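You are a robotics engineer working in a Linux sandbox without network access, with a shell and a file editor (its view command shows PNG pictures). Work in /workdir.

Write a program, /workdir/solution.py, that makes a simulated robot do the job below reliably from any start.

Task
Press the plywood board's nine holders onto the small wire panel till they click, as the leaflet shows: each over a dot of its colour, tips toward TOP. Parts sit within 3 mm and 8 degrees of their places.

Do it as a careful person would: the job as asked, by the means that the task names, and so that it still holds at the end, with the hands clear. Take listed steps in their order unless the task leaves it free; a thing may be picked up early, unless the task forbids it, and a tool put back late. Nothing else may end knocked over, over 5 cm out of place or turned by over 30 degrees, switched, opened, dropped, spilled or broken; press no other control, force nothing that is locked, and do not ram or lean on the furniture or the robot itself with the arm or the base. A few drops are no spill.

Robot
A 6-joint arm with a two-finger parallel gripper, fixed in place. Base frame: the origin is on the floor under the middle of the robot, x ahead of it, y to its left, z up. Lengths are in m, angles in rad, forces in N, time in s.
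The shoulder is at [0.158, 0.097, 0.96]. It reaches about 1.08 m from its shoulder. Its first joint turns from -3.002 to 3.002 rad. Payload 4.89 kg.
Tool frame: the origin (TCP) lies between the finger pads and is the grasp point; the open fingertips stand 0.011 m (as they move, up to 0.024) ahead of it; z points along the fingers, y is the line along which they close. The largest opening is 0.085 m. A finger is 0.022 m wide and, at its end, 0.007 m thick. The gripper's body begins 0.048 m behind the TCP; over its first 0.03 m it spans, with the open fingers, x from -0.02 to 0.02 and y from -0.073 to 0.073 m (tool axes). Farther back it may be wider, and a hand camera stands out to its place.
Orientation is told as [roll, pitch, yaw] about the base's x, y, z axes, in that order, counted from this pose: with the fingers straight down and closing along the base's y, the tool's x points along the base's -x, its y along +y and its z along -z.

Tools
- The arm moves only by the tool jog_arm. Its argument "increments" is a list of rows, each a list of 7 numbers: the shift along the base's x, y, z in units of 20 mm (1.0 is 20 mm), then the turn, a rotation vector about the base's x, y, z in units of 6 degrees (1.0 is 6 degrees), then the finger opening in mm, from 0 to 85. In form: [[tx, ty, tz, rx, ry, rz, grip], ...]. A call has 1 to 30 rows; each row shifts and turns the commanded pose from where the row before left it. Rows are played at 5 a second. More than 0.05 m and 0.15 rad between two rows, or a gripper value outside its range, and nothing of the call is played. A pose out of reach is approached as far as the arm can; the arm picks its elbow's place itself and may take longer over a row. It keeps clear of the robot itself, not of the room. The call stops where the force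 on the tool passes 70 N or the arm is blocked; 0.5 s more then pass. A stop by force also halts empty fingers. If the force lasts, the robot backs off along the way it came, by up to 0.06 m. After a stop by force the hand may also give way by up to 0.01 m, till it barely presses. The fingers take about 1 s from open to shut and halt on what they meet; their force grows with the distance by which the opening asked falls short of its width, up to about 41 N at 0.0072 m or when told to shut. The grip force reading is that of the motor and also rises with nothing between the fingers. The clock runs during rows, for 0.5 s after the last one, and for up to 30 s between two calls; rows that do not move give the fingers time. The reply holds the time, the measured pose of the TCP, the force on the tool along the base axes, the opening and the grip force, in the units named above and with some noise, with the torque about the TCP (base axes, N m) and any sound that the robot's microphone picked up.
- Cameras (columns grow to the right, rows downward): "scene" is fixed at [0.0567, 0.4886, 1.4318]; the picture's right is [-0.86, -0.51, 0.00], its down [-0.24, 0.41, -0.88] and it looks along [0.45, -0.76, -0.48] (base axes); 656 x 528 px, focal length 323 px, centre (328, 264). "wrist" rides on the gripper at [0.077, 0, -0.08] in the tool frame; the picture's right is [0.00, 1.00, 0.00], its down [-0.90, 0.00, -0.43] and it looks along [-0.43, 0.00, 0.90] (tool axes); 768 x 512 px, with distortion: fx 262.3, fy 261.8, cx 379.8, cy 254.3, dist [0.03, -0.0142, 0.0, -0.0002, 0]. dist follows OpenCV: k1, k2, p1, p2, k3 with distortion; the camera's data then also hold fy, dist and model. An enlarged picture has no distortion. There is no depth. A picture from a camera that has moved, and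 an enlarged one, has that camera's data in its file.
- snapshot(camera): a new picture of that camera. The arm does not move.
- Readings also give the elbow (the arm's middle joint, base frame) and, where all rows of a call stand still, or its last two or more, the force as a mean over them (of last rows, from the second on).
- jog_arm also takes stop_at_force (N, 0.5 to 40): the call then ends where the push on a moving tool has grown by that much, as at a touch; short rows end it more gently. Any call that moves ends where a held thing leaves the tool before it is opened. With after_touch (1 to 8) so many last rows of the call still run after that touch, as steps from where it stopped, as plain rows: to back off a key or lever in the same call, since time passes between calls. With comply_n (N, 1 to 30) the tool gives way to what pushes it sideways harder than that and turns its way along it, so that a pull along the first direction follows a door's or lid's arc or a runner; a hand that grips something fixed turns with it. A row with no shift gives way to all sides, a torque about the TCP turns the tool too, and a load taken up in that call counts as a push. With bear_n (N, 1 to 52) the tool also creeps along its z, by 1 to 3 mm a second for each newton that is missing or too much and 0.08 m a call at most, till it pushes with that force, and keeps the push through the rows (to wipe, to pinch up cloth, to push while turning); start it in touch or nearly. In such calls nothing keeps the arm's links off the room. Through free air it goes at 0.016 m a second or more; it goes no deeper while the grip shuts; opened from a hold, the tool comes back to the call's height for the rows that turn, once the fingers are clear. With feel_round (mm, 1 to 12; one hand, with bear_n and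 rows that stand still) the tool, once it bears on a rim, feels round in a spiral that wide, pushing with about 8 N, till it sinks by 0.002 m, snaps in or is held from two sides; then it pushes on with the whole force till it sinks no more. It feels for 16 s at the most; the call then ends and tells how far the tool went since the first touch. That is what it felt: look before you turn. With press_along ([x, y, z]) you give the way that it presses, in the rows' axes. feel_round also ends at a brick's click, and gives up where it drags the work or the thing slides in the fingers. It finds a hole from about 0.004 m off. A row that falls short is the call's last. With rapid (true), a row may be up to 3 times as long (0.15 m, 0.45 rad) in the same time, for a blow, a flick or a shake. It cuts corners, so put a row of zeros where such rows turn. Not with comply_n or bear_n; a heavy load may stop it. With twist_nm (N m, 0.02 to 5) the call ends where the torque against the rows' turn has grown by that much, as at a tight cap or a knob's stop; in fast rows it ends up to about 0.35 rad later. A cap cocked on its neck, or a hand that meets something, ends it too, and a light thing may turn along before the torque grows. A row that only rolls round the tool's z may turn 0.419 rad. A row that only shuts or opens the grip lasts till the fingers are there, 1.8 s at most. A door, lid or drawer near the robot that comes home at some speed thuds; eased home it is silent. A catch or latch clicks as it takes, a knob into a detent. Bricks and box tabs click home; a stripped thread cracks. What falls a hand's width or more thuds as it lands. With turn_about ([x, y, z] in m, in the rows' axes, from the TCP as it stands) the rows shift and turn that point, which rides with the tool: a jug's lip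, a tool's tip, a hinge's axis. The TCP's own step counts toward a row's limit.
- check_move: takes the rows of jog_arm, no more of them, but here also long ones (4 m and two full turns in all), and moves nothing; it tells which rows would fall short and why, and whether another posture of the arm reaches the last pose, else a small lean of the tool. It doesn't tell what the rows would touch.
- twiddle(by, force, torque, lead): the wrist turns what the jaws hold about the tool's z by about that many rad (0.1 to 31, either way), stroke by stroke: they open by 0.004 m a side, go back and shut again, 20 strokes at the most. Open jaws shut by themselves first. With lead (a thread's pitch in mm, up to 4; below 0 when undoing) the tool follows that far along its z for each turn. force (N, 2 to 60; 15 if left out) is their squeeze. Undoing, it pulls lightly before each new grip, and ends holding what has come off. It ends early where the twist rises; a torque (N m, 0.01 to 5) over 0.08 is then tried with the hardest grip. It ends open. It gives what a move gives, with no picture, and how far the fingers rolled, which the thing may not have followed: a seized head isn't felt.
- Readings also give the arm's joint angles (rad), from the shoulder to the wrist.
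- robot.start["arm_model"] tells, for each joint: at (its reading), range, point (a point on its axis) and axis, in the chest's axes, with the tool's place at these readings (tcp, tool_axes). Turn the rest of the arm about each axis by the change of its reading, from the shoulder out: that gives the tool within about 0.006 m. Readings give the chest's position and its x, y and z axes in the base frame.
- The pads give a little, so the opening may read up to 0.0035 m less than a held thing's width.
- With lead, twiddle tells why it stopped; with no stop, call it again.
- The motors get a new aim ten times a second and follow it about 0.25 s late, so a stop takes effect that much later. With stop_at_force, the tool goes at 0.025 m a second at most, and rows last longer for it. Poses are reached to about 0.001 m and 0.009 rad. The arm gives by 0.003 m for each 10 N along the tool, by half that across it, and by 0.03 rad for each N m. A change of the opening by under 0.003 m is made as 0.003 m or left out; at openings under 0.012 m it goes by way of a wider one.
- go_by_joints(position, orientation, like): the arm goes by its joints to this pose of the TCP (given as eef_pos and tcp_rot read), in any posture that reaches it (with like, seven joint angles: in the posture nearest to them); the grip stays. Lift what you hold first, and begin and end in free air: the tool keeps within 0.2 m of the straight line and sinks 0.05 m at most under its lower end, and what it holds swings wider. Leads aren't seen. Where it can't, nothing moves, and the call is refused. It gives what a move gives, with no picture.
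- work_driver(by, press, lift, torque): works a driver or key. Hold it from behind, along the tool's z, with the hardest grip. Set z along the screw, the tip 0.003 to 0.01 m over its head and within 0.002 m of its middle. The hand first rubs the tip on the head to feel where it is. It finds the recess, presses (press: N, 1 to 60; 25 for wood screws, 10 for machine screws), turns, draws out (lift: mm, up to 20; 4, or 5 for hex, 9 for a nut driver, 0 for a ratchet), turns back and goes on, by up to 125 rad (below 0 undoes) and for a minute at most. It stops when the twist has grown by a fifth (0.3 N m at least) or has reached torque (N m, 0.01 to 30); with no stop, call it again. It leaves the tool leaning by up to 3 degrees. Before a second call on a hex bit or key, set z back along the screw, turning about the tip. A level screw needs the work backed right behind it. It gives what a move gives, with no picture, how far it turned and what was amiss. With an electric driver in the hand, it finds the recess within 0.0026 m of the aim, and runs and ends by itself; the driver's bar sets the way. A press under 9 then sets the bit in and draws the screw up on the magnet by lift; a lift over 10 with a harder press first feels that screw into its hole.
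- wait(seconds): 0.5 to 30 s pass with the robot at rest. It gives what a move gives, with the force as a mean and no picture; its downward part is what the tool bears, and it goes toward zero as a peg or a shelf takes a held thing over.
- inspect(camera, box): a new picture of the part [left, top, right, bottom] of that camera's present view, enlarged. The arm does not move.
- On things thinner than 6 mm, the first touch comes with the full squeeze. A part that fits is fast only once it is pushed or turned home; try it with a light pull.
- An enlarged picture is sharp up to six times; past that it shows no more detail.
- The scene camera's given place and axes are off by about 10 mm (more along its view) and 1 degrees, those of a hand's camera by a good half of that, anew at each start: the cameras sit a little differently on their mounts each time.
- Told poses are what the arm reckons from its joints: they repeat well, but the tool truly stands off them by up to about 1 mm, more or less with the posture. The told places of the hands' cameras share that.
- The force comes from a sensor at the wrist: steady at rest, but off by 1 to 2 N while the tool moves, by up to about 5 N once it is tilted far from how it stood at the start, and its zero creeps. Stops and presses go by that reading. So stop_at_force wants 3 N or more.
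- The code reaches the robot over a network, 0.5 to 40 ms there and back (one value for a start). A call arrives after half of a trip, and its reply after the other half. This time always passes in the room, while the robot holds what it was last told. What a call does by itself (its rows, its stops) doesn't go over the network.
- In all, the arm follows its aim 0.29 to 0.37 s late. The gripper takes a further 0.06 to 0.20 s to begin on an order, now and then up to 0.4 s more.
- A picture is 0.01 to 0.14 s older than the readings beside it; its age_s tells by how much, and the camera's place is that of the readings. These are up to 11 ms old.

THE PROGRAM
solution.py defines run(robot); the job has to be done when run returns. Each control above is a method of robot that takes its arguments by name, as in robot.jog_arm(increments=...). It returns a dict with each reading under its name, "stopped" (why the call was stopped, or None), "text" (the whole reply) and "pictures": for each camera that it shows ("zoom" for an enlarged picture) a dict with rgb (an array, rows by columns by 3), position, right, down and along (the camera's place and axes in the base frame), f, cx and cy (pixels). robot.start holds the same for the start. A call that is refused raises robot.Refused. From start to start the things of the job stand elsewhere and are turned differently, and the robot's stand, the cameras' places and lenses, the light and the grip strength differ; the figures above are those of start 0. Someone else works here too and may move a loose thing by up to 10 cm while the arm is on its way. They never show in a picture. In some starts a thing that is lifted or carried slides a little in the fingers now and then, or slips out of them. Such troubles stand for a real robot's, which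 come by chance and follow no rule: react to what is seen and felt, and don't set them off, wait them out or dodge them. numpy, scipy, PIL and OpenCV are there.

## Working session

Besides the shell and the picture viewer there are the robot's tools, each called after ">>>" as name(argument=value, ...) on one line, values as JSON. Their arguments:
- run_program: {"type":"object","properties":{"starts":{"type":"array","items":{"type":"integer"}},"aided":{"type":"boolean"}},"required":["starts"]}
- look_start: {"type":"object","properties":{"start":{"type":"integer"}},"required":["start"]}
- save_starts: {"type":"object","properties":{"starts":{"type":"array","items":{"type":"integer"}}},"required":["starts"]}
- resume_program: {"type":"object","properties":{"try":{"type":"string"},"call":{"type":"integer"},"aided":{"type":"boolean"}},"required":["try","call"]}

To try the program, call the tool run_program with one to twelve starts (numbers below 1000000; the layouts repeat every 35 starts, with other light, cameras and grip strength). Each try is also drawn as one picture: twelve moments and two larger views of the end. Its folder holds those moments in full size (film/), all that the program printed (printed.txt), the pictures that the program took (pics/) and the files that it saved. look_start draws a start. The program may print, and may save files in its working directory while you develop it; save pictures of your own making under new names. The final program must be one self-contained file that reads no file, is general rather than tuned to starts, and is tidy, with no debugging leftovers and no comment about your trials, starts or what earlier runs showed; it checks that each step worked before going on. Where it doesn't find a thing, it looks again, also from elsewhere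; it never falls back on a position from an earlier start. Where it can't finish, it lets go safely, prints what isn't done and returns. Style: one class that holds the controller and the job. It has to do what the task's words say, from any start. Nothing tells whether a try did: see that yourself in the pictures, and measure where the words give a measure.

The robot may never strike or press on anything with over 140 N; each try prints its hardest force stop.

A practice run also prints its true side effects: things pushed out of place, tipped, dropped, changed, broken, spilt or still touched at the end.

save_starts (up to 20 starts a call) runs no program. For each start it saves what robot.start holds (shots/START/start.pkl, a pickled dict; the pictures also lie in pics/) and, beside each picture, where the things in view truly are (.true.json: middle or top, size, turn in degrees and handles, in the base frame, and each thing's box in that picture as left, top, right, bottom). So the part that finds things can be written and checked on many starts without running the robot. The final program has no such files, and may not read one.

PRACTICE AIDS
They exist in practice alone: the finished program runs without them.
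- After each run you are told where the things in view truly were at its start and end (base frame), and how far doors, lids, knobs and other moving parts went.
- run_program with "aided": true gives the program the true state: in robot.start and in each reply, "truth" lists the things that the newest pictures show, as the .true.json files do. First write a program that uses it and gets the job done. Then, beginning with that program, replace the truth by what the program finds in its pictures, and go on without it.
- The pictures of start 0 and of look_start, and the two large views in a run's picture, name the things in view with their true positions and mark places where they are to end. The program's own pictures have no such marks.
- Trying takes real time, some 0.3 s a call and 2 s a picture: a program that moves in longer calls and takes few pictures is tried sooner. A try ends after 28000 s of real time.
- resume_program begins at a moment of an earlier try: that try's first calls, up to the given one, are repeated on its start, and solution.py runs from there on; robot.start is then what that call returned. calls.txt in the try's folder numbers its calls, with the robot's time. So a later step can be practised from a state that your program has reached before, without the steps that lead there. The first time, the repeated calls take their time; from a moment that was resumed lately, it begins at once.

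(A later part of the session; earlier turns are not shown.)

```bash
cd /workdir; cat dev/src/60_grips.py dev/src/75_plan.py
```

```text
# ---------------------------------------------------------------- ways to hold a holder

def thickness_map(shape, axis):
    """Cells of the holder's outline seen along an axis, and where its material begins and ends there."""
    points = np.vstack([shape.surface, skin(box(-7.75, 7.75, -7.75, 7.75, 0.25, 10), 0.5 * MM),
                        skin(box(-8.75, 8.75, -8.75, 8.75, 2.25, 10), 0.5 * MM)])
    keys, index = np.unique(np.floor(points / MM) * (np.arange(3) != axis), axis=0, return_inverse=True)
    low, high = np.full(len(keys), np.inf), np.full(len(keys), -np.inf)
    np.minimum.at(low, index.ravel(), points[:, axis] - 0.25 * MM)
    np.maximum.at(high, index.ravel(), points[:, axis] + 0.25 * MM)
    return (keys + 0.5) * MM * (np.arange(3) != axis), low, high


@cache
def grip_table(colour):
    """Every grip on two opposite faces: the tool's pose in the holder's frame, the width, a mark up to 1."""
    shape, poses, widths, marks = holder_shape(colour), [], [], []
    for axis, closing in enumerate(np.eye(3)):
        cells, low, high = thickness_map(shape, axis)
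        for angle in np.arange(0, 360, 5) * DEG:
            z = turn(closing * angle) @ np.roll(closing, 1)
            x = np.cross(closing, z)
            tips = grid(np.arange(-30, 31) * 2.5 * MM, (cells @ z).min() + np.r_[2:22, 22:60:1.5] * MM)
            tips = tips[(tips[:, 0] > (cells @ x).min() - 8 * MM) & (tips[:, 0] < (cells @ x).max() + 8 * MM)
                        & (tips[:, 1] < (cells @ z).max() + 2 * MM)]
            aside, ahead = cells @ x - tips[:, :1], cells @ z - tips[:, 1:]
            swept = (abs(aside) < PAD_HALF_WIDTH + 1.2 * MM) & (ahead < 1.2 * MM)
            swept |= (abs(aside) < 21 * MM) & (ahead < -34 * MM)
            begin, end = np.where(swept, low, 1).min(1, keepdims=True), np.where(swept, high, -1).max(1, keepdims=True)
            touch = ((abs(aside) < PAD_HALF_WIDTH - 0.5 * MM) & (ahead < -0.7 * MM) & (ahead > -30 * MM)
                     & (low < begin + 0.3 * MM) & (high > end - 0.3 * MM)).astype(float)
            area = np.maximum(touch.sum(1), 1)
            flat = np.stack([cells @ x, cells @ z], -1)
            mean = touch @ flat / area[:, None]
            moments = (touch @ (flat[:, :, None] * flat[:, None]).reshape(-1, 4) / area[:, None]).reshape(-1, 2, 2)
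            narrow = np.sqrt(abs(np.linalg.eigvalsh(moments - mean[:, :, None] * mean[:, None])[:, 0]))
            mark = np.sqrt(np.minimum(area / 150, 1)) * np.minimum(narrow / (2.4 * MM), 1)
            mark *= 1 - abs(mean[:, 0] - tips[:, 0]) / (25 * MM)
            width, good = (end - begin)[:, 0], mark > 0.06
            place = (tips[good, :1] * x + (tips[good, 1] - tip_reach(width[good]))[:, None] * z
                     + (begin + end)[good] / 2 * closing)
            for sign in (1, -1):
                poses.append(np.float32(frame(place, np.stack([sign * x, sign * closing, z], -1))))
                widths.append(width[good]), marks.append(mark[good])
    return Record(poses=np.concatenate(poses), widths=np.concatenate(widths), marks=np.concatenate(marks))


def hand_height(poses, opening):
    """How far the hand stays above the plane z = 0 at each pose, less the room that its parts want."""
    upward = poses[:, 2, :3] * [1, 0, 1] - abs(poses[:, 2, :3]) * [0, 1, 0]
    fingers = upward[:, 1] * opening / 2 + upward[:, 2] * tip_reach(opening)
    heights = [(upward @ np.vstack([corners(b) for b in boxes]).T).min(1) + offset - room * MM
               for boxes, offset, room in ((FINGER_BOXES, fingers, 2), (LINK_BOXES, fingers, 5), (BODY_BOXES, 0, 11))]
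    return poses[:, 2, 3] + np.min(heights, axis=0)


def lean(poses):
    """The angle between the tool's axis and straight down."""
    return np.arccos(np.clip(-poses[..., 2, 2], -1, 1))


def backed_off(poses, distance):
    return poses @ frame(-distance * UP)


def free_spots(terrain):
    """Places on the plywood beside the panel, in the board's frame, and how much room each has."""
    room = ndimage.distance_transform_edt(terrain.bare.heights < 5 * MM) * terrain.bare.cell
    spots = grid(np.r_[-0.27:-0.175:0.01, 0.18:0.275:0.01], np.r_[-0.066:0.075:0.01], [0.0])
    index = ((spots[:, :2] - terrain.bare.origin) / terrain.bare.cell).astype(int)
    return spots, room[index[:, 0], index[:, 1]]

    # ------------------------------------------------------------ choosing grips and places

    def entry(self, poses, widths, openings, terrain):
        """How freely the open hand comes to each pose along its axis, shuts and rises: 0 (not at all) to 3."""
        widths, openings = (np.broadcast_to(values, len(poses)) for values in (widths, openings))
        grade = np.full(len(poses), 3)
        checks = [(poses, openings), (poses, widths), (shifted(poses, HOVER * UP), widths)]
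        checks += [(backed_off(poses, back), openings) for back in (5 * MM, 12 * MM, 22 * MM, HOVER)]
        for trial, opening in checks:
            for left in np.array_split(np.flatnonzero(grade), np.count_nonzero(grade) // 250 + 1):
                grade[left] = np.minimum(grade[left], self.clearance(trial[left], opening[left], terrain))
        return grade

    def seat_poses(self, step):
        """The poses in which a step's holder may sit on its crossing."""
        turns = [0.0, np.pi] if holder_shape(LEAFLET[step][0]).symmetric else [0.0]
        return self.board @ frame(DOTS[step] + SEAT_HEIGHT * UP) @ spin(np.array(turns))

    def set_down_pose(self, holder, rest, grip, width, terrain):
        """A roomy place on the plywood to put the holder down in a resting pose, or None."""
        spots, room = free_spots(terrain)
        upright = rest[2, 2] > 0.9
        here, robot = apply(inverse(self.board), np.array([holder.pose[:3, 3], self.arm.shoulder]))
        way = np.linalg.norm((spots - here)[:, :2], axis=1)
        cost = (way / 0.2 - np.minimum(room, 45 * MM) / (12 * MM) + np.linalg.norm(spots - robot, axis=1) / 0.25
                + np.maximum(SAFE_FRONT - spots[:, 1], 0) / (30 * MM)
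                + 2 * sum(np.linalg.norm(spots - spot, axis=1) < 35 * MM for spot in self.poor_spots))
        cost += 3 * ~posture(self.arm, self.board @ frame(spots + 0.08 * UP, HAND_DOWN))[0]
        chosen = [k for k in np.argsort(cost) if room[k] > (20 * MM if upright else holder.shape.height / 2 + 6 * MM)][:40]
        if not chosen:
            return None
        swings = np.arange(-165, 181, 15) * DEG if upright else np.arange(-30, 31, 15) * DEG
        index, swing = grid(chosen, swings).T
        index = index.astype(int)
        toward_robot = np.arctan2(*(robot - spots[index]).T[1::-1])
        centred = shifted(rest, -middle_of(holder.shape, rest) * [1, 1, 0])
        places = self.board @ frame(spots[index]) @ spin(toward_robot + swing) @ centred
        grade = self.entry(places @ grip, width, width + FINGER_ROOM, terrain)
        effort = np.linalg.norm(posture(self.arm, places @ grip)[1] - posture(self.arm, holder.pose @ grip)[1], axis=1)
        cost = np.where(grade >= 2, cost[index] + 0.2 * effort + (3 - grade) + (0 if upright else abs(swing)), np.inf)
        return places[cost.argmin()] if np.isfinite(cost.min()) else None

    def purposes(self, holder, step, terrain):
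        """What can be done with the holder: for each purpose its kind, its resting pose and every grip's cost."""
        table = grip_table(holder.colour)
        options = [("park", None, np.full(len(table.poses), 6.0 + 3 * len(self.poor_spots)))]
        for k, rest in enumerate(holder.shape.rests):
            placed = rest @ table.poses
            fits = (lean(placed) < 61 * DEG) & (hand_height(placed, table.widths + FINGER_ROOM) > 0)
            cost = 1.0 if k == 0 else 3.2 + 3 * len(self.poor_spots) + (rest[2, 2] > 0.15)
            options.append(("move", rest, np.where(fits, cost + 0.3 * (lean(placed) / (45 * DEG)) ** 2, np.inf)))
        if step is not None:
            aside = np.linalg.norm(table.poses[:, :2, 3], axis=1)
            straight = np.flatnonzero((lean(table.poses) < 11 * DEG) & (aside < 5 * MM) & (table.marks > 0.45))
            widths, cost = table.widths[straight], np.full(len(table.poses), np.inf)
            grade = np.max([self.entry(seat @ table.poses[straight], widths, widths + FINGER_ROOM, terrain)
                            for seat in self.seat_poses(step)], axis=0)
            tip_height = table.poses[straight, 2, 3] - tip_reach(widths)
            cost[straight] = np.where(grade >= 2, 3 * lean(table.poses[straight]) + aside[straight] / (12 * MM)
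                                      + tip_height / (40 * MM) + 0.3 * (3 - grade) - 1.5, np.inf)
            options.append(("seat", None, cost))
        return options

    def plan(self, holder, step, terrain):
        """The best next move for a holder: onto the step's crossing, else upright, laid handily or anyhow."""
        table = grip_table(holder.colour)
        picks = holder.pose @ table.poses
        usable = np.flatnonzero(lean(picks) < 61 * DEG)
        tips = apply(inverse(self.board) @ picks[usable], on_both_fingers(TIP_POINTS, table.widths[usable] + 4 * MM))
        usable = usable[headroom(terrain.fingers[0], tips).min(1) > 0]
        usable = usable[posture(self.arm, picks[usable])[0]]
        picks, grips, widths, marks = picks[usable], table.poses[usable], table.widths[usable], table.marks[usable]
        options = self.purposes(holder, step, terrain)
        costs = np.array([cost[usable] for _, _, cost in options])
        purpose = costs.argmin(0)
        cost = costs.min(0) + 2 * (1 - marks) + 25 * np.maximum(0.15 - marks, 0) + 0.3 * (lean(picks) / (45 * DEG)) ** 2
        for poor in self.poor_grips:
            cost += 0.8 * (abs(apply(picks, TIP_POINTS) - apply(poor, TIP_POINTS)).max((1, 2)) < 6 * MM)
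        entries, tried = [], set()
        for batch in np.array_split(np.argsort(cost), len(cost) // 400 + 1):
            for room, penalty in ((FINGER_ROOM, 0.0), (4.5 * MM, 0.4)):
                grade = self.entry(picks[batch], widths[batch], widths[batch] + room, terrain)
                entries += [(cost[k] + penalty + (0, 1.2, 0.3, 0)[g], k, room) for k, g in zip(batch, grade) if g]
            limit = cost[batch[-1]] if len(batch) and cost[batch[-1]] < cost.max() else np.inf
            for total, k, room in sorted(entry for entry in entries if entry[0] <= limit):
                kind, rest, _ = options[purpose[k]]
                attitude = (purpose[k], *np.round(grips[k, :3, :3], 2).ravel())
                if attitude in tried or (len(tried) > 25 and kind != "park"):
                    continue
                tried.add(attitude)
                move = Record(kind=kind, holder=holder, grip=grips[k], width=widths[k], opening=widths[k] + room,
                              cost=total, mark=marks[k], place=None)
                if kind == "seat":
                    seats = self.seat_poses(step)
                    grade = self.entry(seats @ move.grip, move.width, move.width + FINGER_ROOM, terrain)
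                    move.place = seats[np.argmax(grade - abs(posture(self.arm, seats @ move.grip)[1][:, 3]) / 10)]
                elif kind == "move":
                    move.place = self.set_down_pose(holder, rest, move.grip, move.width, terrain)
                if kind == "park" or move.place is not None:
                    return move
        return None

    def fingertip_poses(self, points, outward, terrain):
        """Tool poses with the shut fingertips on the highest of some points of the board's frame, best first."""
        top = points[points[:, 2] > points[:, 2].max() - 1.5 * MM].mean(0)
        x, y, roll, tilt = grid(*[np.arange(-6, 7, 3) * MM] * 2, np.arange(0, 360, 30) * DEG, [0, 15 * DEG, 30 * DEG]).T
        axes = turn(np.outer(tilt, np.cross(outward, UP))) @ turn(np.outer(roll, UP)) @ HAND_DOWN
        tips = apply(self.board, np.stack([top[0] + x, top[1] + y, points[:, 2].max() + 0 * x], -1))
        tools = backed_off(frame(tips, axes), tip_reach(0.0))
        cost = np.hypot(x, y) / (6 * MM) + tilt / (15 * DEG) + abs(posture(self.arm, tools)[1][:, 3]) / 10
        cost += sum(abs(tools - poor).max((1, 2)) < 0.01 for poor in self.poor_grips)
        cost[self.entry(shifted(tools, -2 * MM * UP), 0.0, 0.0, terrain) < 2] = np.inf
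        return tools[np.argsort(cost)[:min(60, np.isfinite(cost).sum())]]

    def sliding_ways(self, points, outward, terrain):
        """Ways along which a holder's points can slide toward more room, best first; then mere nudges."""
        room = ndimage.distance_transform_edt(terrain.bare.heights < points[:, 2].min() + 6 * MM) * terrain.bare.cell
        room = Record(heights=-room, origin=terrain.bare.origin, cell=terrain.bare.cell)
        directions, ways = turn(np.outer(np.arange(24) * 15 * DEG, UP))[:, 0], []
        for way in directions:
            path = points + np.arange(16)[:, None, None] * 3 * MM * way
            caught = (headroom(terrain.bare, path) < -1.5 * MM).mean(1)
            free = np.cumprod((caught <= caught[0] + 0.004) & (path[..., 1].min(1) > DESK_FRONT)).sum()
            for k in range(3, free, 3):
                gain = np.minimum(headroom(room, path[k] * [1, 1, 0]), 25 * MM).mean()
                loss = 0.02 * k * 3 * MM * (1 + 4 * dot(self.board[:3, :3] @ way, outward))
                ways.append((gain - loss, k * 3 * MM * way))
        ways = [way for _, way in sorted(ways, key=lambda item: -item[0])[:40:4]]
        nudges = 12 * MM * np.roll(directions, 7 * len(self.poor_grips), axis=0)[::8]
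        return ways or [way for way in nudges if points[:, 1].min() + way[1] > DESK_FRONT]

    def plan_drag(self, holder, step):
        """A fingertip pose on top of a holder, and a way to slide it to where it is easier to grip."""
        terrain = self.terrain(holder)
        points = apply(inverse(self.board) @ holder.pose, holder.shape.surface[::7])
        outward = unit((holder.pose[:3, 3] - self.arm.shoulder) * [1, 1, 0])
        tools, moves = self.fingertip_poses(points, outward, terrain), []
        for way in self.sliding_ways(points, outward, terrain):
            way, clear = self.board[:3, :3] @ way, tools
            for share in np.linspace(0.2, 1, 5):
                clear = clear[self.clearance(shifted(clear, share * way - 2 * MM * UP), 0.0, terrain) >= 2]
            if len(clear) and len(moves) < 4:
                after = self.plan(Record(**{**vars(holder), "pose": shifted(holder.pose, way)}), step, terrain)
                moves.append(Record(kind="drag", holder=holder, tool=clear[0], way=way,
                                    cost=4.0 + (after.cost if after else 10.0)))
        return min(moves, key=lambda move: move.cost, default=None)

    def way_out(self):
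        """Tool poses that thread the held holder out from the wires and raise it a little; none if it is far from them.

        The way is two short moves and a lift, found by keeping the best of ever narrower random trials.
        """
        holder, to_board = self.held, inverse(self.board)
        start, grip = to_board @ self.pose @ holder.in_hand, inverse(holder.in_hand)
        centre = middle_of(holder.shape, start)
        reach = np.linalg.norm(RODS[:, None, :2] - apply(start, holder.shape.probes)[:, :2], axis=2).min(1)
        if reach.min() > 6 * MM:
            return []
        rods, share = RODS[reach < 14 * MM], np.arange(1, 7)[:, None] / 6
        longest = np.repeat([10 * MM, 30 * DEG], 3)
        best = np.zeros((1, 2, 6))
        for round_ in range(12):
            trials = best[self.chance.integers(len(best), size=200)]
            trials = np.concatenate([best, trials + 0.35 * 0.85 ** round_ * self.chance.normal(size=trials.shape)])
            trials /= np.maximum(np.linalg.norm(trials, axis=2, keepdims=True), 1)
            first, second = np.split(trials * longest, 2, axis=1)
            lift = np.maximum(TEST_LIFT - (first + second)[..., 2:3], 5 * MM) * np.r_[UP, 0, 0, 0]
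            poses = nudged(start, centre, np.hstack([first * share, first + second * share, first + second + lift * share]))
            gap = np.stack([gap_to_rods(holder.shape, pose, rods) for pose in np.swapaxes(poses, 0, 1)], 1)
            gap = np.minimum(gap, apply(poses, holder.shape.corners)[..., 2].min(-1) + MM)
            tight = np.maximum(1.2 - gap / MM, 0) ** 2
            tools = self.board @ poses @ grip
            cost = 0.3 * tight.max(1) + tight.mean(1) + 0.1 * np.linalg.norm(trials, axis=2).sum(1)
            cost += 10 * sum(self.clearance(tools[:, k], holder.width, spare=0.0) == 0 for k in (5, 11))
            best = trials[np.argsort(cost)[:12]]
        return list(tools[cost.argmin()])
```

```bash
cd /workdir; cat dev/src/70_control.py
```

```text
# ---------------------------------------------------------------- the controller and the job

class Setback(Exception):
    """A step did not go as planned."""


class PanelFitter:
    """Moves the arm, keeps track of the things on the desk, and fits the holders."""

    def __init__(self, robot):
        self.robot = robot
        self.arm = arm_measures(robot.start)
        self.clicked = False
        self.zero = np.zeros(3)
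        self.note(robot.start)
        self.opening = WIDE_OPEN
        self.lens = robot.start["pictures"]["wrist"]
        self.mount = inverse(self.pose) @ self.camera_pose(self.lens)
        self.mount_error = np.eye(4)
        self.board = None
        self.relief = None
        self.clutter = np.zeros((0, 3))
        self.wood = None
        self.loose = []
        self.seated = {}
        self.held = None
        self.unsure = []
        self.looked = []
        self.swings = cycle(np.array([0, 25, -25, 12, -35, 35, -12]) * DEG)
        self.chance = np.random.default_rng(0)
        self.poor_spots = []
        self.poor_grips = []

    # ------------------------------------------------------------ moving

    def note(self, reply):
        """Keep the readings of a reply."""
        self.reply = reply
        self.pose = frame(reply["eef_pos"], Rotation.from_euler("xyz", reply["tcp_rot"]).as_matrix() @ HAND_DOWN)
        self.gap = reply["finger_gap"]
        self.clicked |= any(sound in reply.get("heard", "") for sound in ("snap", "click"))

    def play(self, poses, opening=None, **options):
        """Send the tool through these poses, one row each; return why it stopped, if it did."""
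        self.opening = self.opening if opening is None else float(np.clip(opening, 0, WIDE_OPEN))
        rows = []
        for before, after in zip([self.pose, *poses], poses):
            shift, twist = difference(before, after)
            rows.append([*map(float, shift / (20 * MM)), *map(float, twist / (6 * DEG)), self.opening / MM])
        for first in range(0, len(rows), 30):
            self.note(self.robot.jog_arm(increments=rows[first:first + 30], **options))
            if self.held and (self.gap < 2.5 * MM or "left the tool" in (self.reply["stopped"] or "")):
                self.lose_holder()
            if self.reply["stopped"]:
                return self.reply["stopped"]
        return None

    def lose_holder(self):
        """Note where the held holder fell, and rise from there."""
        holder, self.held = self.held, None
        below = middle_of(holder.shape, self.pose @ holder.in_hand)
        self.unsure.append(np.r_[below[:2], self.board[2, 3] + 10 * MM])
        self.slide(HOVER * UP)
        raise Setback(f"the {NAMES[holder.colour]} slipped out of the fingers")

    def slide(self, offset, step=10 * MM, opening=None, **options):
        """Shift the tool along a straight line."""
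        count = max(1, int(np.ceil(np.linalg.norm(offset) / step)))
        return self.play(shifted(self.pose, np.outer(np.arange(1, count + 1) / count, offset)), opening, **options)

    def settle(self, goal):
        """Take out what is left of the error after a move in free air."""
        for _ in range(2):
            shift, twist = difference(self.pose, goal)
            if np.linalg.norm(shift) > 0.15 * MM or np.linalg.norm(twist) > 0.15 * DEG:
                self.play([*glide(self.arm, self.pose, goal, 5 * MM, 0.05), goal, goal])

    def feel_to(self, position, force=4.0):
        """Go straight toward a position until something is touched; return how far short the tool ended."""
        self.slide(position - self.pose[:3, 3], step=3 * MM, stop_at_force=force)
        return np.linalg.norm(position - self.pose[:3, 3])

    def set_fingers(self, opening):
        self.play([self.pose] * 3, opening)

    def clearance(self, poses, opening, terrain=None, spare=0.1):
        """For each pose: 0 if it is out of reach or hits something, else 1 to 3 by the fingers' room."""
        terrain = terrain or self.relief
        reachable, _, arm_points = posture(self.arm, poses, spare)
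        grade = np.where(reachable, 3, 0)
        if terrain is None:
            return grade
        to_board = inverse(self.board)
        local, opening = to_board @ poses, np.broadcast_to(opening, len(poses))
        checks = [(terrain.arm, lambda k: apply(to_board, arm_points[k])),
                  (terrain.links, lambda k: apply(local[k], on_both_fingers(LINK_POINTS, opening[k]))),
                  (terrain.body, lambda k: apply(local[k], BODY_POINTS))]
        for field, points in checks:
            left = np.flatnonzero(grade)
            grade[left[headroom(field, points(left)).min(1) < 0]] = 0
        left = np.flatnonzero(grade)
        fingers = apply(local[left], on_both_fingers(FINGER_POINTS, opening[left]))
        grade[left] = sum(headroom(field, fingers).min(1) > 0 for field in terrain.fingers)
        return grade

    def route(self, goal):
        """Rows of a free way to the goal, going higher or nearer the robot if need be; or None."""
        step, turn_step = (25 * MM, 0.11) if self.held else (42 * MM, 0.135)
        inward = -unit((self.pose[:3, 3] + goal[:3, 3] - 2 * self.arm.shoulder) * [1, 1, 0])
        level = max(self.pose[2, 3], goal[2, 3])
        ways = [[goal]]
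        detours = [(0, 0), (0, 15), (0, 30), (0, 45), (0, 70), (60, 50), (60, 120), (150, 100), (200, 250)]
        for back, rise in np.array(detours) * MM:
            ways.append([shifted(end, inward * back + UP * (level + rise - end[2, 3]))
                         for end in (self.pose, goal)] + [goal])
        for stops in ways:
            legs = list(zip([self.pose, *stops], stops))
            dense = np.concatenate([glide(self.arm, a, b, 8 * MM, 0.06) for a, b in legs])
            away = np.minimum(*(np.linalg.norm(dense[:, :3, 3] - end[:3, 3], axis=1) for end in (self.pose, goal)))
            lowered = shifted(dense, -UP * np.minimum(away / 2, 12 * MM)[:, None])
            free = self.clearance(lowered, max(self.opening, self.gap), spare=-0.03) > 0
            if self.held and self.relief:
                carried = apply(inverse(self.board) @ lowered @ self.held.in_hand, self.held.shape.corners)
                free &= headroom(self.relief.links, carried).min(1) > 0
            free |= (abs(dense - self.pose)[:, :2].max((1, 2)) < 3 * MM) & (dense[:, 2, 3] > self.pose[2, 3] - MM)
            if free.all() and posture(self.arm, dense, 0.0)[0].all():
                rows = [row for a, b in legs for row in (*glide(self.arm, a, b, step, turn_step), b)]
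                return rows[:-1]
        return None

    def travel(self, goal):
        """Go to a pose in free air."""
        rows = self.route(goal)
        if rows is None:
            raise Setback("no free way")
        stopped = self.play(rows)
        shift, twist = difference(self.pose, goal)
        if stopped or np.linalg.norm(shift) > 4 * MM or np.linalg.norm(twist) > 2 * DEG:
            raise Setback(f"the arm fell short: {stopped}")

    # ------------------------------------------------------------ looking

    @staticmethod
    def camera_pose(picture):
        axes = np.array([picture["right"], picture["down"], picture["along"]]).T
        return frame(picture["position"], Rotation.from_matrix(axes).as_matrix())

    def picture(self, target=None, zoom=1.0):
        """A view from the hand camera, enlarged around the target."""
        size = np.array(self.lens["rgb"].shape[1::-1])
        middle = size / 2
        if target is not None:
            camera = Record(pose=self.pose @ self.mount @ self.mount_error, focal=self.lens["f"],
                            centre=np.array([self.lens["cx"], self.lens["cy"]]))
            middle = np.clip(project(camera, target)[0], size / zoom / 2, size - size / zoom / 2)
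        area = [int(round(v)) for v in (*(middle - size / zoom / 2), *(middle + size / zoom / 2))]
        shot = self.robot.inspect(camera="wrist", box=area)["pictures"]["zoom"]
        told = self.camera_pose(shot)
        return Record(rgb=np.asarray(shot["rgb"])[..., :3], told=told, pose=told @ self.mount_error,
                      focal=shot["f"], centre=np.array([shot["cx"], shot["cy"]]) - 0.5,
                      tool=self.pose, gap=self.gap)

    def go_to_view(self, target, offset, raised=10 * DEG, rolls=np.arange(-180, 180, 15) * DEG):
        """Bring the camera to target + offset, or as near to that as it can go.

        The target appears `raised` above the picture's middle, where no finger hides it.
        """
        inward = -unit((target - self.arm.shoulder) * [1, 1, 0])
        distance, poses, costs = np.linalg.norm(offset), [], []
        for back, more in grid(np.arange(0, 0.9, 0.1), [0.0, 0.15, 0.3]):
            away = unit(offset / distance + back * inward + more * UP)
            right = unit(np.cross(self.board[:3, 0] * -1.0, away))
            right = np.cross(away, right)
            axes = np.stack([right, np.cross(-away, right), -away], -1)
            cameras = frame(target + away * distance * (1 + more), axes) @ spin(rolls)
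            poses.append(cameras @ frame(axes=turn([-raised, 0, 0])) @ inverse(self.mount @ self.mount_error))
            costs.append(np.full(len(rolls), 8 * back + 10 * more))
        poses, costs = np.concatenate(poses), np.concatenate(costs)
        costs += 0.5 * np.linalg.norm(posture(self.arm, poses)[1] - posture(self.arm, self.pose)[1], axis=1)
        costs[self.clearance(shifted(poses, -15 * MM * UP), self.opening) * posture(self.arm, poses)[0] == 0] = np.inf
        for k in np.argsort(costs)[:8]:
            if np.isfinite(costs[k]) and self.route(poses[k]) is not None:
                return self.travel(poses[k])
        raise Setback("no place to look from")

    def on_board(self, x, y, z=0.0):
        return apply(self.board, np.array([[x, y, z]]))[0]

    def look_from(self, target, offset, zoom, **options):
        """A view of the target from an offset along the board's axes."""
        self.go_to_view(target, self.board[:3, :3] @ offset, **options)
        return self.picture(target, zoom)

    # ------------------------------------------------------------ getting to know the desk

    def find_board(self):
        """Pan the raised hand until its camera sees the panel."""
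        outward = self.pose[:3, 3] - self.arm.shoulder
        heading = np.arctan2(outward[1], outward[0])
        self.travel(shifted(self.pose, UP * max(0.0, 0.33 - outward[2])))
        for radius, pan in ((r, p) for r in (0.5, 0.62) for p in (0, -35, 35, -70, 70, -105, 105)):
            try:
                self.travel(frame(self.arm.shoulder) @ spin(heading + pan * DEG)
                            @ frame([radius, 0.0, 0.35], turn([0, -10 * DEG, 0]) @ HAND_DOWN))
            except Setback:
                continue
            self.board = find_panel(self.picture())
            if self.board is not None:
                return
        raise Setback("the wire panel is nowhere to be seen")

    def calibrate_camera(self):
        """Look at the dots from several sides to learn the camera's true mount and the board's pose."""
        sightings = []
        for offset, roll in (((0, -0.06, 0.24), 0), ((-0.14, -0.06, 0.21), -60), ((0, -0.16, 0.2), 0),
                             ((0.12, -0.08, 0.22), 60), ((0.1, -0.04, 0.23), 0), ((-0.1, -0.1, 0.22), 0)):
            try:
                view = self.look_from(self.on_board(0, 0), offset, 2, rolls=(roll + np.arange(-30, 31, 15)) * DEG)
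            except Setback:
                continue
            board = find_panel(view)
            if board is not None:
                sightings.append((view, *dot_centres(view, board)))
        if sum(len(places) >= 5 for _, places, _ in sightings) < 3:
            raise Setback("the panel's dots can't be made out")
        self.mount_error, self.board, _ = calibrate(sightings, self.board)
        for view, _, _ in sightings:
            view.pose = view.told @ self.mount_error
        sightings = [(view, *dot_centres(view, self.board)) for view, _, _ in sightings]
        self.mount_error, self.board, _ = calibrate(sightings, self.board)
        self.wood = wood_tint([view for view, _, _ in sightings], self.board)

    def side_by_side(self, x):
        """Three views of the desk from high up, for depth."""
        views = [self.look_from(self.on_board(x, 0.12), [0, -0.3, 0.42], 1, rolls=np.array([0, -10, 10]) * DEG)]
        for _ in range(2):
            self.slide(self.pose[:3, 1] * 35 * MM, step=35 * MM)
            views.append(self.picture())
        return views

    def learn_desk(self):
        """Find the board, calibrate the camera, and map what stands around the board."""
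        self.find_board()
        triples = [self.side_by_side(x) for x in (0.28, -0.2)]
        self.relief = relief(np.vstack([BOARD_POINTS, *(tall_things(views, self.board) for views in triples)]))
        self.calibrate_camera()
        for view in sum(triples, []):
            view.pose = view.told @ self.mount_error
        self.clutter = np.vstack([tall_things(views, self.board) for views in triples])
        self.relief = self.terrain()
        views = self.survey()
        self.clutter = np.vstack([self.clutter, low_things(views, self.board, self.loose)])
        self.relief = self.terrain()

    # ------------------------------------------------------------ keeping track of the holders

    def neighbours(self, *without):
        """All known holders but these."""
        return [other for other in [*self.loose, *self.seated.values()] if all(other is not h for h in without)]

    def terrain(self, *without):
        """The relief of the board, the things around it and the holders."""
        to_board = inverse(self.board)
        holders = [apply(to_board @ other.pose, other.shape.surface) for other in self.neighbours(*without)]
        return relief(np.vstack([BOARD_POINTS, self.clutter, *holders]))

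    def sorted_view(self, target, zoom):
        view = self.picture(target, zoom)
        sort_pixels(view, self.board, self.wood)
        return view

    def views_from(self, stations, zoom, **options):
        """Views from those of the (target, offset) stations that the camera can get to."""
        views = []
        for target, offset in stations:
            try:
                self.go_to_view(target, self.board[:3, :3] @ offset, **options)
                views.append(self.sorted_view(target, zoom))
            except Setback:
                continue
        return views

    def missing(self, colour):
        return sum(step[0] == colour for step in LEAFLET) - sum(h.colour == colour for h in self.neighbours())

    def take_stock(self, found, sure=np.inf):
        """Add holders to the loose ones: as many as the leaflet has, and more only with sure support."""
        for holder in sorted(found, key=lambda h: -h.score):
            if self.missing(holder.colour) > 0 or holder.support > sure:
                self.loose.append(holder)
        self.relief = self.terrain()

    def survey(self):
        """Look over the whole board for the loose holders; look closer at doubtful ones if some are missing."""
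        stations = [(x, 0.09) for x in (-0.3, -0.1, 0.1, 0.28)] + [(x, -0.14) for x in (0.33, 0.1, -0.1, -0.33)]
        views = self.views_from([(self.on_board(0.85 * x, 0.02), [0.15 * x, y - 0.02, 0.26]) for x, y in stations],
                                1.5, raised=20 * DEG, rolls=np.r_[-10:11:10, 170:191:10] * DEG)
        found, doubtful = find_holders(views, self.board, SEARCH_AREA, list(self.seated.values()))
        self.loose = []
        self.take_stock(found)
        places = [middle_of(h.shape, h.pose) for h in doubtful]
        outside = np.maximum(abs(apply(inverse(self.board), np.reshape(places, (-1, 3)))[:, :2]) - [0.32, 0.13], 0)
        for k in np.argsort([10 * gap.max() - h.score for gap, h in zip(outside, doubtful)])[:12]:
            if self.missing(doubtful[k].colour) > 0 and outside[k].max() < 0.08:
                self.look_closely(places[k])
        return views

    def look_closely(self, place):
        """Renew what is known of the loose holders around a place."""
        self.looked.append(place)
        offsets = np.array([(0.1, -0.07, 0.15), (-0.11, -0.04, 0.15), (0, 0.03, 0.19)]) @ turn(next(self.swings) * UP)
        views = self.views_from([(place, offset) for offset in offsets], 2.6, raised=14 * DEG)
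        centre = apply(inverse(self.board), place[None])[0, :2]

        def near(holder):
            return np.linalg.norm(middle_of(holder.shape, holder.pose) - place) < 50 * MM

        self.loose = [holder for holder in self.loose if not near(holder)]
        found = find_holders(views, self.board, centre + [[-0.075], [0.075]], self.neighbours(), thorough=True)[0]
        for holder in list(self.loose):
            if any(distance_to(holder, middle_of(new.shape, new.pose)) < 6 * MM and new.colour == holder.colour
                   for new in found):
                self.loose = [other for other in self.loose if other is not holder]
        self.take_stock(found, sure=0.7)
```

```bash
cd /workdir; cat dev/x_debug.py dev/x_slip.py dev/x_watch.py dev/x_resume.py /tmp/x.py dev/build.py dev/ed.py dev/load.py
```

```text
import pickle,time,functools,builtins,traceback
np.set_printoptions(precision=2,suppress=True,linewidth=200)
DBG=Record(n=0,k=0,log=open('log.txt','w'),calls=0,summary=[],f=None)
def L(*a): builtins.print(*a,file=DBG.log,flush=True)
def print(*a):
    L('!!',*a); DBG.summary.append('!%s@%d'%(' '.join(map(str,a)).split(': ')[-1][-26:],DBG.calls))
def _mm(f,p): return (apply(inverse(f.board),np.reshape(p,(1,3)))[0]*1e3).round(1)
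def _h(f,h):
    z=(inverse(f.board)@h.pose)[:3,2]
    return '%s%s el%d az%d s%.2f'%(h.colour,_mm(f,middle_of(h.shape,h.pose)).round().astype(int),np.degrees(np.arcsin(np.clip(z[2],-1,1))),np.degrees(np.arctan2(z[1],z[0])),getattr(h,'score',0))
def _tell(f,m):
    if m is None: return 'NONE'
    if m.kind=='drag': return 'DRAG %s way %s c%.2f lean %d'%(_h(f,m.holder),(m.way@f.board[:3,:3]*1e3).round(),m.cost,np.degrees(lean(m.tool)))
    if m.kind=='park': return 'PARKMOVE %s c%.2f m%.2f lean %d'%(_h(f,m.holder),m.cost,m.mark,np.degrees(lean(m.holder.pose@m.grip)))
    h=m.holder; kind='SEAT' if m.kind=='seat' else 'stand' if m.place[2,2]>.9 else 'lay'
    return '%s %s c%.2f m%.2f ax%s w%.0f o%.0f lean %d>%d'%(kind,_h(f,h),m.cost,m.mark,'xyz'[abs(m.grip[:3,1]).argmax()],m.width*1e3,m.opening*1e3,np.degrees(lean(h.pose@m.grip)),np.degrees(lean(m.place@m.grip)))+(' tip%.1f'%((m.grip[2,3]-tip_reach(m.width))*1e3) if m.kind=='seat' else ' at%s'%_mm(f,m.place[:3,3])[:2].astype(int))
def _wrap(name,after=None,before=None):
    g=getattr(PanelFitter,name)
    def w(self,*a,**k):
        DBG.f=self
        if before: before(self,*a,**k)
        r=g(self,*a,**k)
        if after: after(self,r,*a,**k)
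        return r
    setattr(PanelFitter,name,w)
def _draw(f,v,hs):
    im=v.rgb.copy()
    for shape,pose in hs:
        for u in project(v,visible_edges(shape,pose,v,f.board,[])[0])[0]: cv2.circle(im,tuple((u*16).astype(int)),14,(255,0,255),-1,shift=4)
    return im[...,::-1]
def _shot(view,holder,pose,r,held):
    f=DBG.f; shape=holder.shape
    R=f.pose[:3,:3]; d=(middle_of(shape,r.pose)-middle_of(shape,pose))@R*1e3; w=np.degrees(difference(pose,r.pose)[1]@R)
    L('   sight#%d %s x1 sup %.2f d'%(DBG.n,'held' if held else 'free',r.support),d.round(1),w.round(1),'gap %.1f'%(f.gap*1e3),'SLID' if held and apart(shape,pose,r.pose)>2.5e-3 else '')
    if held and apart(shape,pose,r.pose)>2.5e-3: DBG.summary.append('~')
    cv2.imwrite('d%03d.jpg'%DBG.n,_draw(f,view,[(shape,r.pose)]))
    pickle.dump(dict(view=_slim(view),pose=pose,seen=r.pose,held=held,colour=holder.colour,board=f.board,wood=f.wood),open('d%03d.pkl'%DBG.n,'wb')); DBG.n+=1
_s0,_s1,_s2=sight,sight_in_hand,sight_wires
def sight(view,board,holder,pose,*a,**k):
    r=_s0(view,board,holder,pose,*a,**k)
    if not DBG.f.held: _shot(view,holder,pose,r,False)
    return r
def sight_in_hand(view,board,holder):
    r=_s1(view,board,holder); _shot(view,holder,view.tool@holder.in_hand,r,True); return r
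def sight_wires(view,board,hs,c):
    r=_s2(view,board,hs,c); L('   wires %.2f'%r[1],((apply(inverse(board)@r[0],c[None])[0]-c)*1e3).round(1)); return r
def _slim(v): return dict(jpg=cv2.imencode('.jpg',v.rgb,[1,97])[1],**{k:getattr(v,k) for k in ('pose','focal','centre','tool','gap')})
def _state(f): return dict(board=f.board,arm=vars(f.arm),wood=f.wood,loose=[(h.colour,h.pose) for h in f.loose],seated={k:(h.colour,h.pose) for k,h in f.seated.items()},pose=f.pose)
def _views(f,r,*a,**k): DBG.views=r; DBG.before=_state(f)
def _looked(f,r,place=None,*a,**k):
    vs=DBG.views
    L('  %s#%d call %d'%('look' if place is not None else 'SURVEY',DBG.k,DBG.calls),'' if place is None else _mm(f,place).round(),len(vs),'views:',' | '.join(_h(f,h) for h in f.loose if place is None or np.linalg.norm(middle_of(h.shape,h.pose)-place)<.08))
    if vs: cv2.imwrite('k%03d.jpg'%DBG.k,np.hstack([_draw(f,v,[(h.shape,h.pose) for h in f.loose]) for v in vs]))
    pickle.dump(dict(views=[_slim(v) for v in vs],place=place,before=DBG.before,**_state(f)),open('k%03d.pkl'%DBG.k,'wb')); DBG.k+=1
def _pick(f,m):
    L(' t%.0f call %d'%(f.reply['clock'],DBG.calls),_tell(f,m)); DBG.summary.append(m.holder.colour[:3]+('D' if m.kind=='drag' else 'P' if m.kind=='park' else 'S' if m.kind=='seat' else 'u' if m.place[2,2]>.9 else 'l'))
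def _load(f,r,force,*a,**k):
    L('   load',force,'F',(np.array(f.reply['wrist_force'])-f.zero).round(1),'at',(_mm(f,(f.pose@f.held.in_hand if f.held else f.pose)[:3,3])-DOTS[DBG.step]*1e3).round(1),f.clicked,'gap %.1f'%(f.gap*1e3))
def _note(f,r,reply):
    if reply.get('stopped') and 'as was asked' not in reply['stopped']: L('   STOP call',DBG.calls,reply['stopped'],'gap %.1f'%(f.gap*1e3),np.round(reply['wrist_force'],1))
    if reply.get('heard') not in (None,'snap'): L('   HEARD',reply['heard'])
_wrap('views_from',_views); _wrap('look_closely',_looked); _wrap('pick_up',None,_pick); _wrap('drag',None,_pick); _wrap('press_on_top',None,lambda f,h: print('TOP PRESS')); _wrap('load_to',_load); _wrap('note',_note)
_wrap('survey',lambda f,r,*a,**k:(setattr(DBG,'views',r),_looked(f,r)))
_wrap('advance',None,lambda f,step,*a,**k:(setattr(DBG,'step',step),L('STEP',step+1,'call',DBG.calls)))
_wrap('plan',lambda f,r,h,*a,**k: L('    plan NONE',_h(f,h)) if r is None else None)
_wrap('learn_desk',lambda f,r: pickle.dump(f.clutter.astype(np.float32),open('clutter.pkl','wb')))
_wrap('sits_at',lambda f,r,*a: None if r else print('DOUBT'))
_wrap('park',None,lambda f: print('PARK')); _wrap('put_down_by_touch',None,lambda f: print('BY TOUCH'))
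_wrap('feel_to',lambda f,r,p,*a,**k: L('   feel short %.1f'%(r*1e3),((f.pose[:3,3]-p)*1e3).round(1),'F',np.round(f.reply['wrist_force'],1),'stop' if f.reply['stopped'] else ''))
class _Count:
    def __init__(s,r): s.r=r; s.start=r.start; s.Refused=r.Refused
    def __getattr__(s,n):
        g=getattr(s.r,n)
        def w(*a,**k): DBG.calls+=1; return g(*a,**k)
        return w
_run=run
def run(robot):
    t=time.time()
    try: _run(_Count(robot))
    except Exception: L(traceback.format_exc()); DBG.summary.append('CRASH '+traceback.format_exc()[-200:])
    builtins.print('seated',len(DBG.f.seated),'real %.0f'%(time.time()-t),'calls',DBG.calls,'rss',__import__('resource').getrusage(0).ru_maxrss//1024,' '.join(DBG.summary)[-700:])
DBG.dropped={}; DBG.rng=None
def _ga(s,n):
    g=getattr(s.r,n)
    def w(*a,**k):
        DBG.calls+=1; f=DBG.f
        if n=='jog_arm' and f is not None and f.held and not DBG.dropped.get(DBG.step) and len(k['increments'])>3 and 'stop_at_force' not in k:
            if DBG.rng is None: DBG.rng=np.random.default_rng(int(abs(f.board[0,3]*1e6))%1000)
            rows=k['increments']; P=middle_of(f.held.shape,f.pose@f.held.in_hand)+np.cumsum(np.array(rows)[:,:3]*.02,0)
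            Q=apply(inverse(f.board),P); ok=np.flatnonzero((abs(Q[:,0])<.15)&(abs(Q[:,1])<.075)&(Q[:,2]>.035)&(Q[:,2]<.11))
            if len(ok) and np.linalg.norm(P[-1]-P[0])>.04:
                j=DBG.rng.choice(ok); DBG.dropped[DBG.step]=1; L('DROP',f.held.colour,(Q[j]*1e3).round())
                g(increments=rows[:j+1]+[[0,0,0,0,0,0,min(85,f.gap*1e3+14)]]*2); r=g(increments=[[0]*7]*2); DBG.calls+=1
                r['stopped']='it left the tool (test)'; return r
        return g(*a,**k)
    return w
_Count.__getattr__=_ga
class Abort(Exception): pass
DBG.t0=time.time(); DBG.panel=None; DBG.truth=[]; DBG.cap=1500; DBG.watch=True; DBG.lastp=None
_ga0=_Count.__getattr__
def _ga1(s,n):
    g=_ga0(s,n)
    def w(*a,**k):
        if time.time()-DBG.t0>DBG.cap: raise Abort('time cap')
        r=g(*a,**k); f=DBG.f
        if n=='inspect' and r.get('truth') and f is not None and f.wood is not None:
            DBG.truth=r['truth']
            for t in r['truth']:
                if t['name']=='small wire panel':
                    p=_mm(f,np.array(t['centre']))
                    if DBG.panel is None: DBG.panel=p; L('PANEL',t)
                    if DBG.lastp is None or abs(p-DBG.lastp).max()>.5: L('PANEL at',p,t['yaw'],t.get('tilt'),t['foot_top_z'],'call',DBG.calls); DBG.lastp=p
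                    if DBG.watch and abs(p-DBG.panel).max()>2.5:
                        cv2.imwrite('abort.jpg',np.asarray(r['pictures']['zoom']['rgb'])[...,2::-1]); raise Abort('panel moved %s call %d'%(p,DBG.calls))
                if t['name'] in NAMES.values() and t['centre'][2]<.5: raise Abort('on floor')
        return r
    return w
_Count.__getattr__=_ga1
def _tr(f,r,place):
    L('     true:',' | '.join('%s%s t%s'%(t['name'][:6],_mm(f,np.array(t['centre'])).round().astype(int),t.get('tilt')) for t in DBG.truth if t['name'] in NAMES.values() and np.linalg.norm(np.array(t['centre'])-place)<.06))
_wrap('look_closely',_tr)
def _restore(robot,run,k):
    D=pickle.load(open(f'/workdir/runs/{run}/k{k:03d}.pkl','rb')); H=lambda c,p: Record(colour=c,shape=holder_shape(c),pose=p,score=1.5,support=.9)
    global arm_measures
    arm_measures=lambda start: Record(**D['arm'])
    r=robot.snapshot(camera='wrist'); s=robot.wait(seconds=0.5); robot.start={**s,'pictures':r['pictures']}
    f=PanelFitter(robot); v=D['views'][0]; f.mount_error=inverse(f.mount)@inverse(v['tool'])@v['pose']; f.opening=f.gap
    f.board,f.wood=D['board'],D['wood']; f.seated={k:H(*v) for k,v in D['seated'].items()}; f.loose=[H(*v) for v in D['loose']]
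    f.clutter=pickle.load(open(f'/workdir/runs/{run}/clutter.pkl','rb')); f.relief=f.terrain(); DBG.step=len(f.seated)
    return f,D
def _which(robot,cases):
    for run,k in cases:
        D=pickle.load(open(f'/workdir/runs/{run}/k{k:03d}.pkl','rb'))
        if np.linalg.norm(D['pose'][:3,3]-robot.start['eef_pos'])<.003: return run,k
_wo=PanelFitter.way_out; DBG.nw=0
def _way(f):
    DBG.nw+=1
    if DBG.nw==1: return list(shifted(f.pose,np.outer(np.arange(1,9)*2*MM,UP)))
    return _wo(f)
PanelFitter.way_out=_way
def _wb(f,r): print('below',_mm(f,r[0]),'%.2f'%r[1],(f.force_at_rest()).round(2))
_wrap('wires_below',_wb)
def _sv(f,r,*a): cv2.imwrite('w%03d.jpg'%DBG.calls,r.rgb[...,::-1]); pickle.dump(dict(view=_slim(r),board=f.board,wood=f.wood,hs=[(h.colour,h.pose) for h in ([f.held] if f.held else [])+f.neighbours()]),open('w%03d.pkl'%DBG.calls,'wb'))
_wrap('sorted_view',_sv)
def _run(robot):
    f,D=_restore(robot,*_which(robot,[('016_start14',24),('016_start5',9),('016_start37',26)])); DBG.watch=False
    builtins.print([k for k in f.reply if k not in ('text','truth')])
    m=f.choose_move(DBG.step); print('zero',f.force_at_rest().round(2)); f.pick_up(m); f.put_down(m.place); f.look_closely(D['place'])
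import glob,sys
src=''.join(open(f).read() for f in sorted(glob.glob('/workdir/dev/src/*.py')))
open('/workdir/dev/sol.py','w').write(src)
for extra in sys.argv[1:]: src+='\n\n'+open(extra).read()
open('/workdir/solution.py','w').write(src)
def edit(name,*pairs):
    p='/workdir/dev/'+(name if name.startswith('x_') or name.startswith('t_') else 'src/'+name); s=open(p).read()
    for a,b in pairs:
        assert a in s,(name,a)
        s=s.replace(a,b)
    open(p,'w').write(s)
def between(name,a,b,new):
    p='/workdir/dev/src/'+name; s=open(p).read(); i=s.index(a); j=s.index(b,i) if b else len(s)
    open(p,'w').write(s[:i]+new+s[j:])
import sys; sys.path.insert(0,'/workdir/dev')
from sol import *
from mont import *
import glob,time,pickle
def load(i):
    return pickle.load(open(sorted(glob.glob(f'/workdir/runs/*_start{i}/data.pkl'))[-1],'rb'))
COL={v:k for k,v in NAMES.items()}
np.set_printoptions(precision=2,suppress=True,linewidth=200)
def overlay(v,hs,board,size=240,others=()):
    im=v.rgb.copy()
    for h in hs:
        for u in project(v,visible_edges(h.shape,h.pose,v,board,others)[0])[0]: cv2.circle(im,tuple((u*16).astype(int)),12,(255,0,255) if h.colour!='orange' else (0,255,255),-1,shift=4)
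    if size is None: return im
    c=project(v,apply(hs[0].pose,hs[0].shape.middle[None])[0])[0]
    return cv2.getRectSubPix(im,(size,size),tuple(map(float,c)))
def offline(i):
    R=pickle.load(open('/tmp/fits0.pkl','rb'))+pickle.load(open('/tmp/fits6.pkl','rb'))
    D=load(i); f=PanelFitter.__new__(PanelFitter); f.arm=D['arm']; f.board=D['board']; f.seated={}; f.poor_spots=[]; f.held=None
    f.clutter=np.vstack(pickle.load(open(f'/tmp/clutter{i}.pkl','rb'))); f.loose=[Record(colour=c,shape=holder_shape(c),pose=p) for j,c,p in R if j==i]
    f.relief=f.terrain(); return f
def tell(f,m):
    if m is None: return 'NONE'
    if m.kind=='drag': return 'DRAG way %s c%.2f lean %d'%((m.way@f.board[:3,:3]*1e3).round(),m.cost,np.degrees(lean(m.tool)))
    if m.kind=='park': return 'PARK c%.2f m%.2f lean %d'%(m.cost,m.mark,np.degrees(lean(m.holder.pose@m.grip)))
    h=m.holder; kind='SEAT' if m.kind=='seat' else 'stand' if m.place[2,2]>.9 else 'lay'
    return '%s c%.2f m%.2f ax%s w%.0f o%.0f lean %d>%d'%(kind,m.cost,m.mark,'xyz'[abs(m.grip[:3,1]).argmax()],m.width*1e3,m.opening*1e3,np.degrees(lean(h.pose@m.grip)),np.degrees(lean(m.place@m.grip)))+(' tip%.1f'%((m.grip[2,3]-tip_reach(m.width))*1e3) if m.kind=='seat' else ' at%s'%(apply(inverse(f.board),m.place[None,:3,3])[0,:2]*1e3).astype(int))
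def unslim(d,board=None,wood=None):
    v=Record(rgb=cv2.imdecode(d['jpg'],1),**{k:d[k] for k in d if k!='jpg'})
    if board is not None: sort_pixels(v,board,wood)
    return v
def H(c,p): return Record(colour=c,shape=holder_shape(c),pose=p,score=1.5)
def state(run,k,before=False):
    D=pickle.load(open(f'/workdir/runs/{run}/k{k:03d}.pkl','rb')); S=D['before'] if before else D
    f=PanelFitter.__new__(PanelFitter); f.arm=Record(**S['arm']); f.board=S['board']; f.wood=S['wood']; f.pose=S['pose']
    f.seated={k:H(*v) for k,v in S['seated'].items()}; f.loose=[H(*v) for v in S['loose']]
    f.poor_spots=[]; f.poor_grips=[]; f.unsure=[]; f.held=None; f.clutter=pickle.load(open(f'/workdir/runs/{run}/clutter.pkl','rb'))
    f.relief=f.terrain(); return f,D
def mm(f,p): return (apply(inverse(f.board),np.reshape(p,(1,3)))[0]*1e3).round(1)
```

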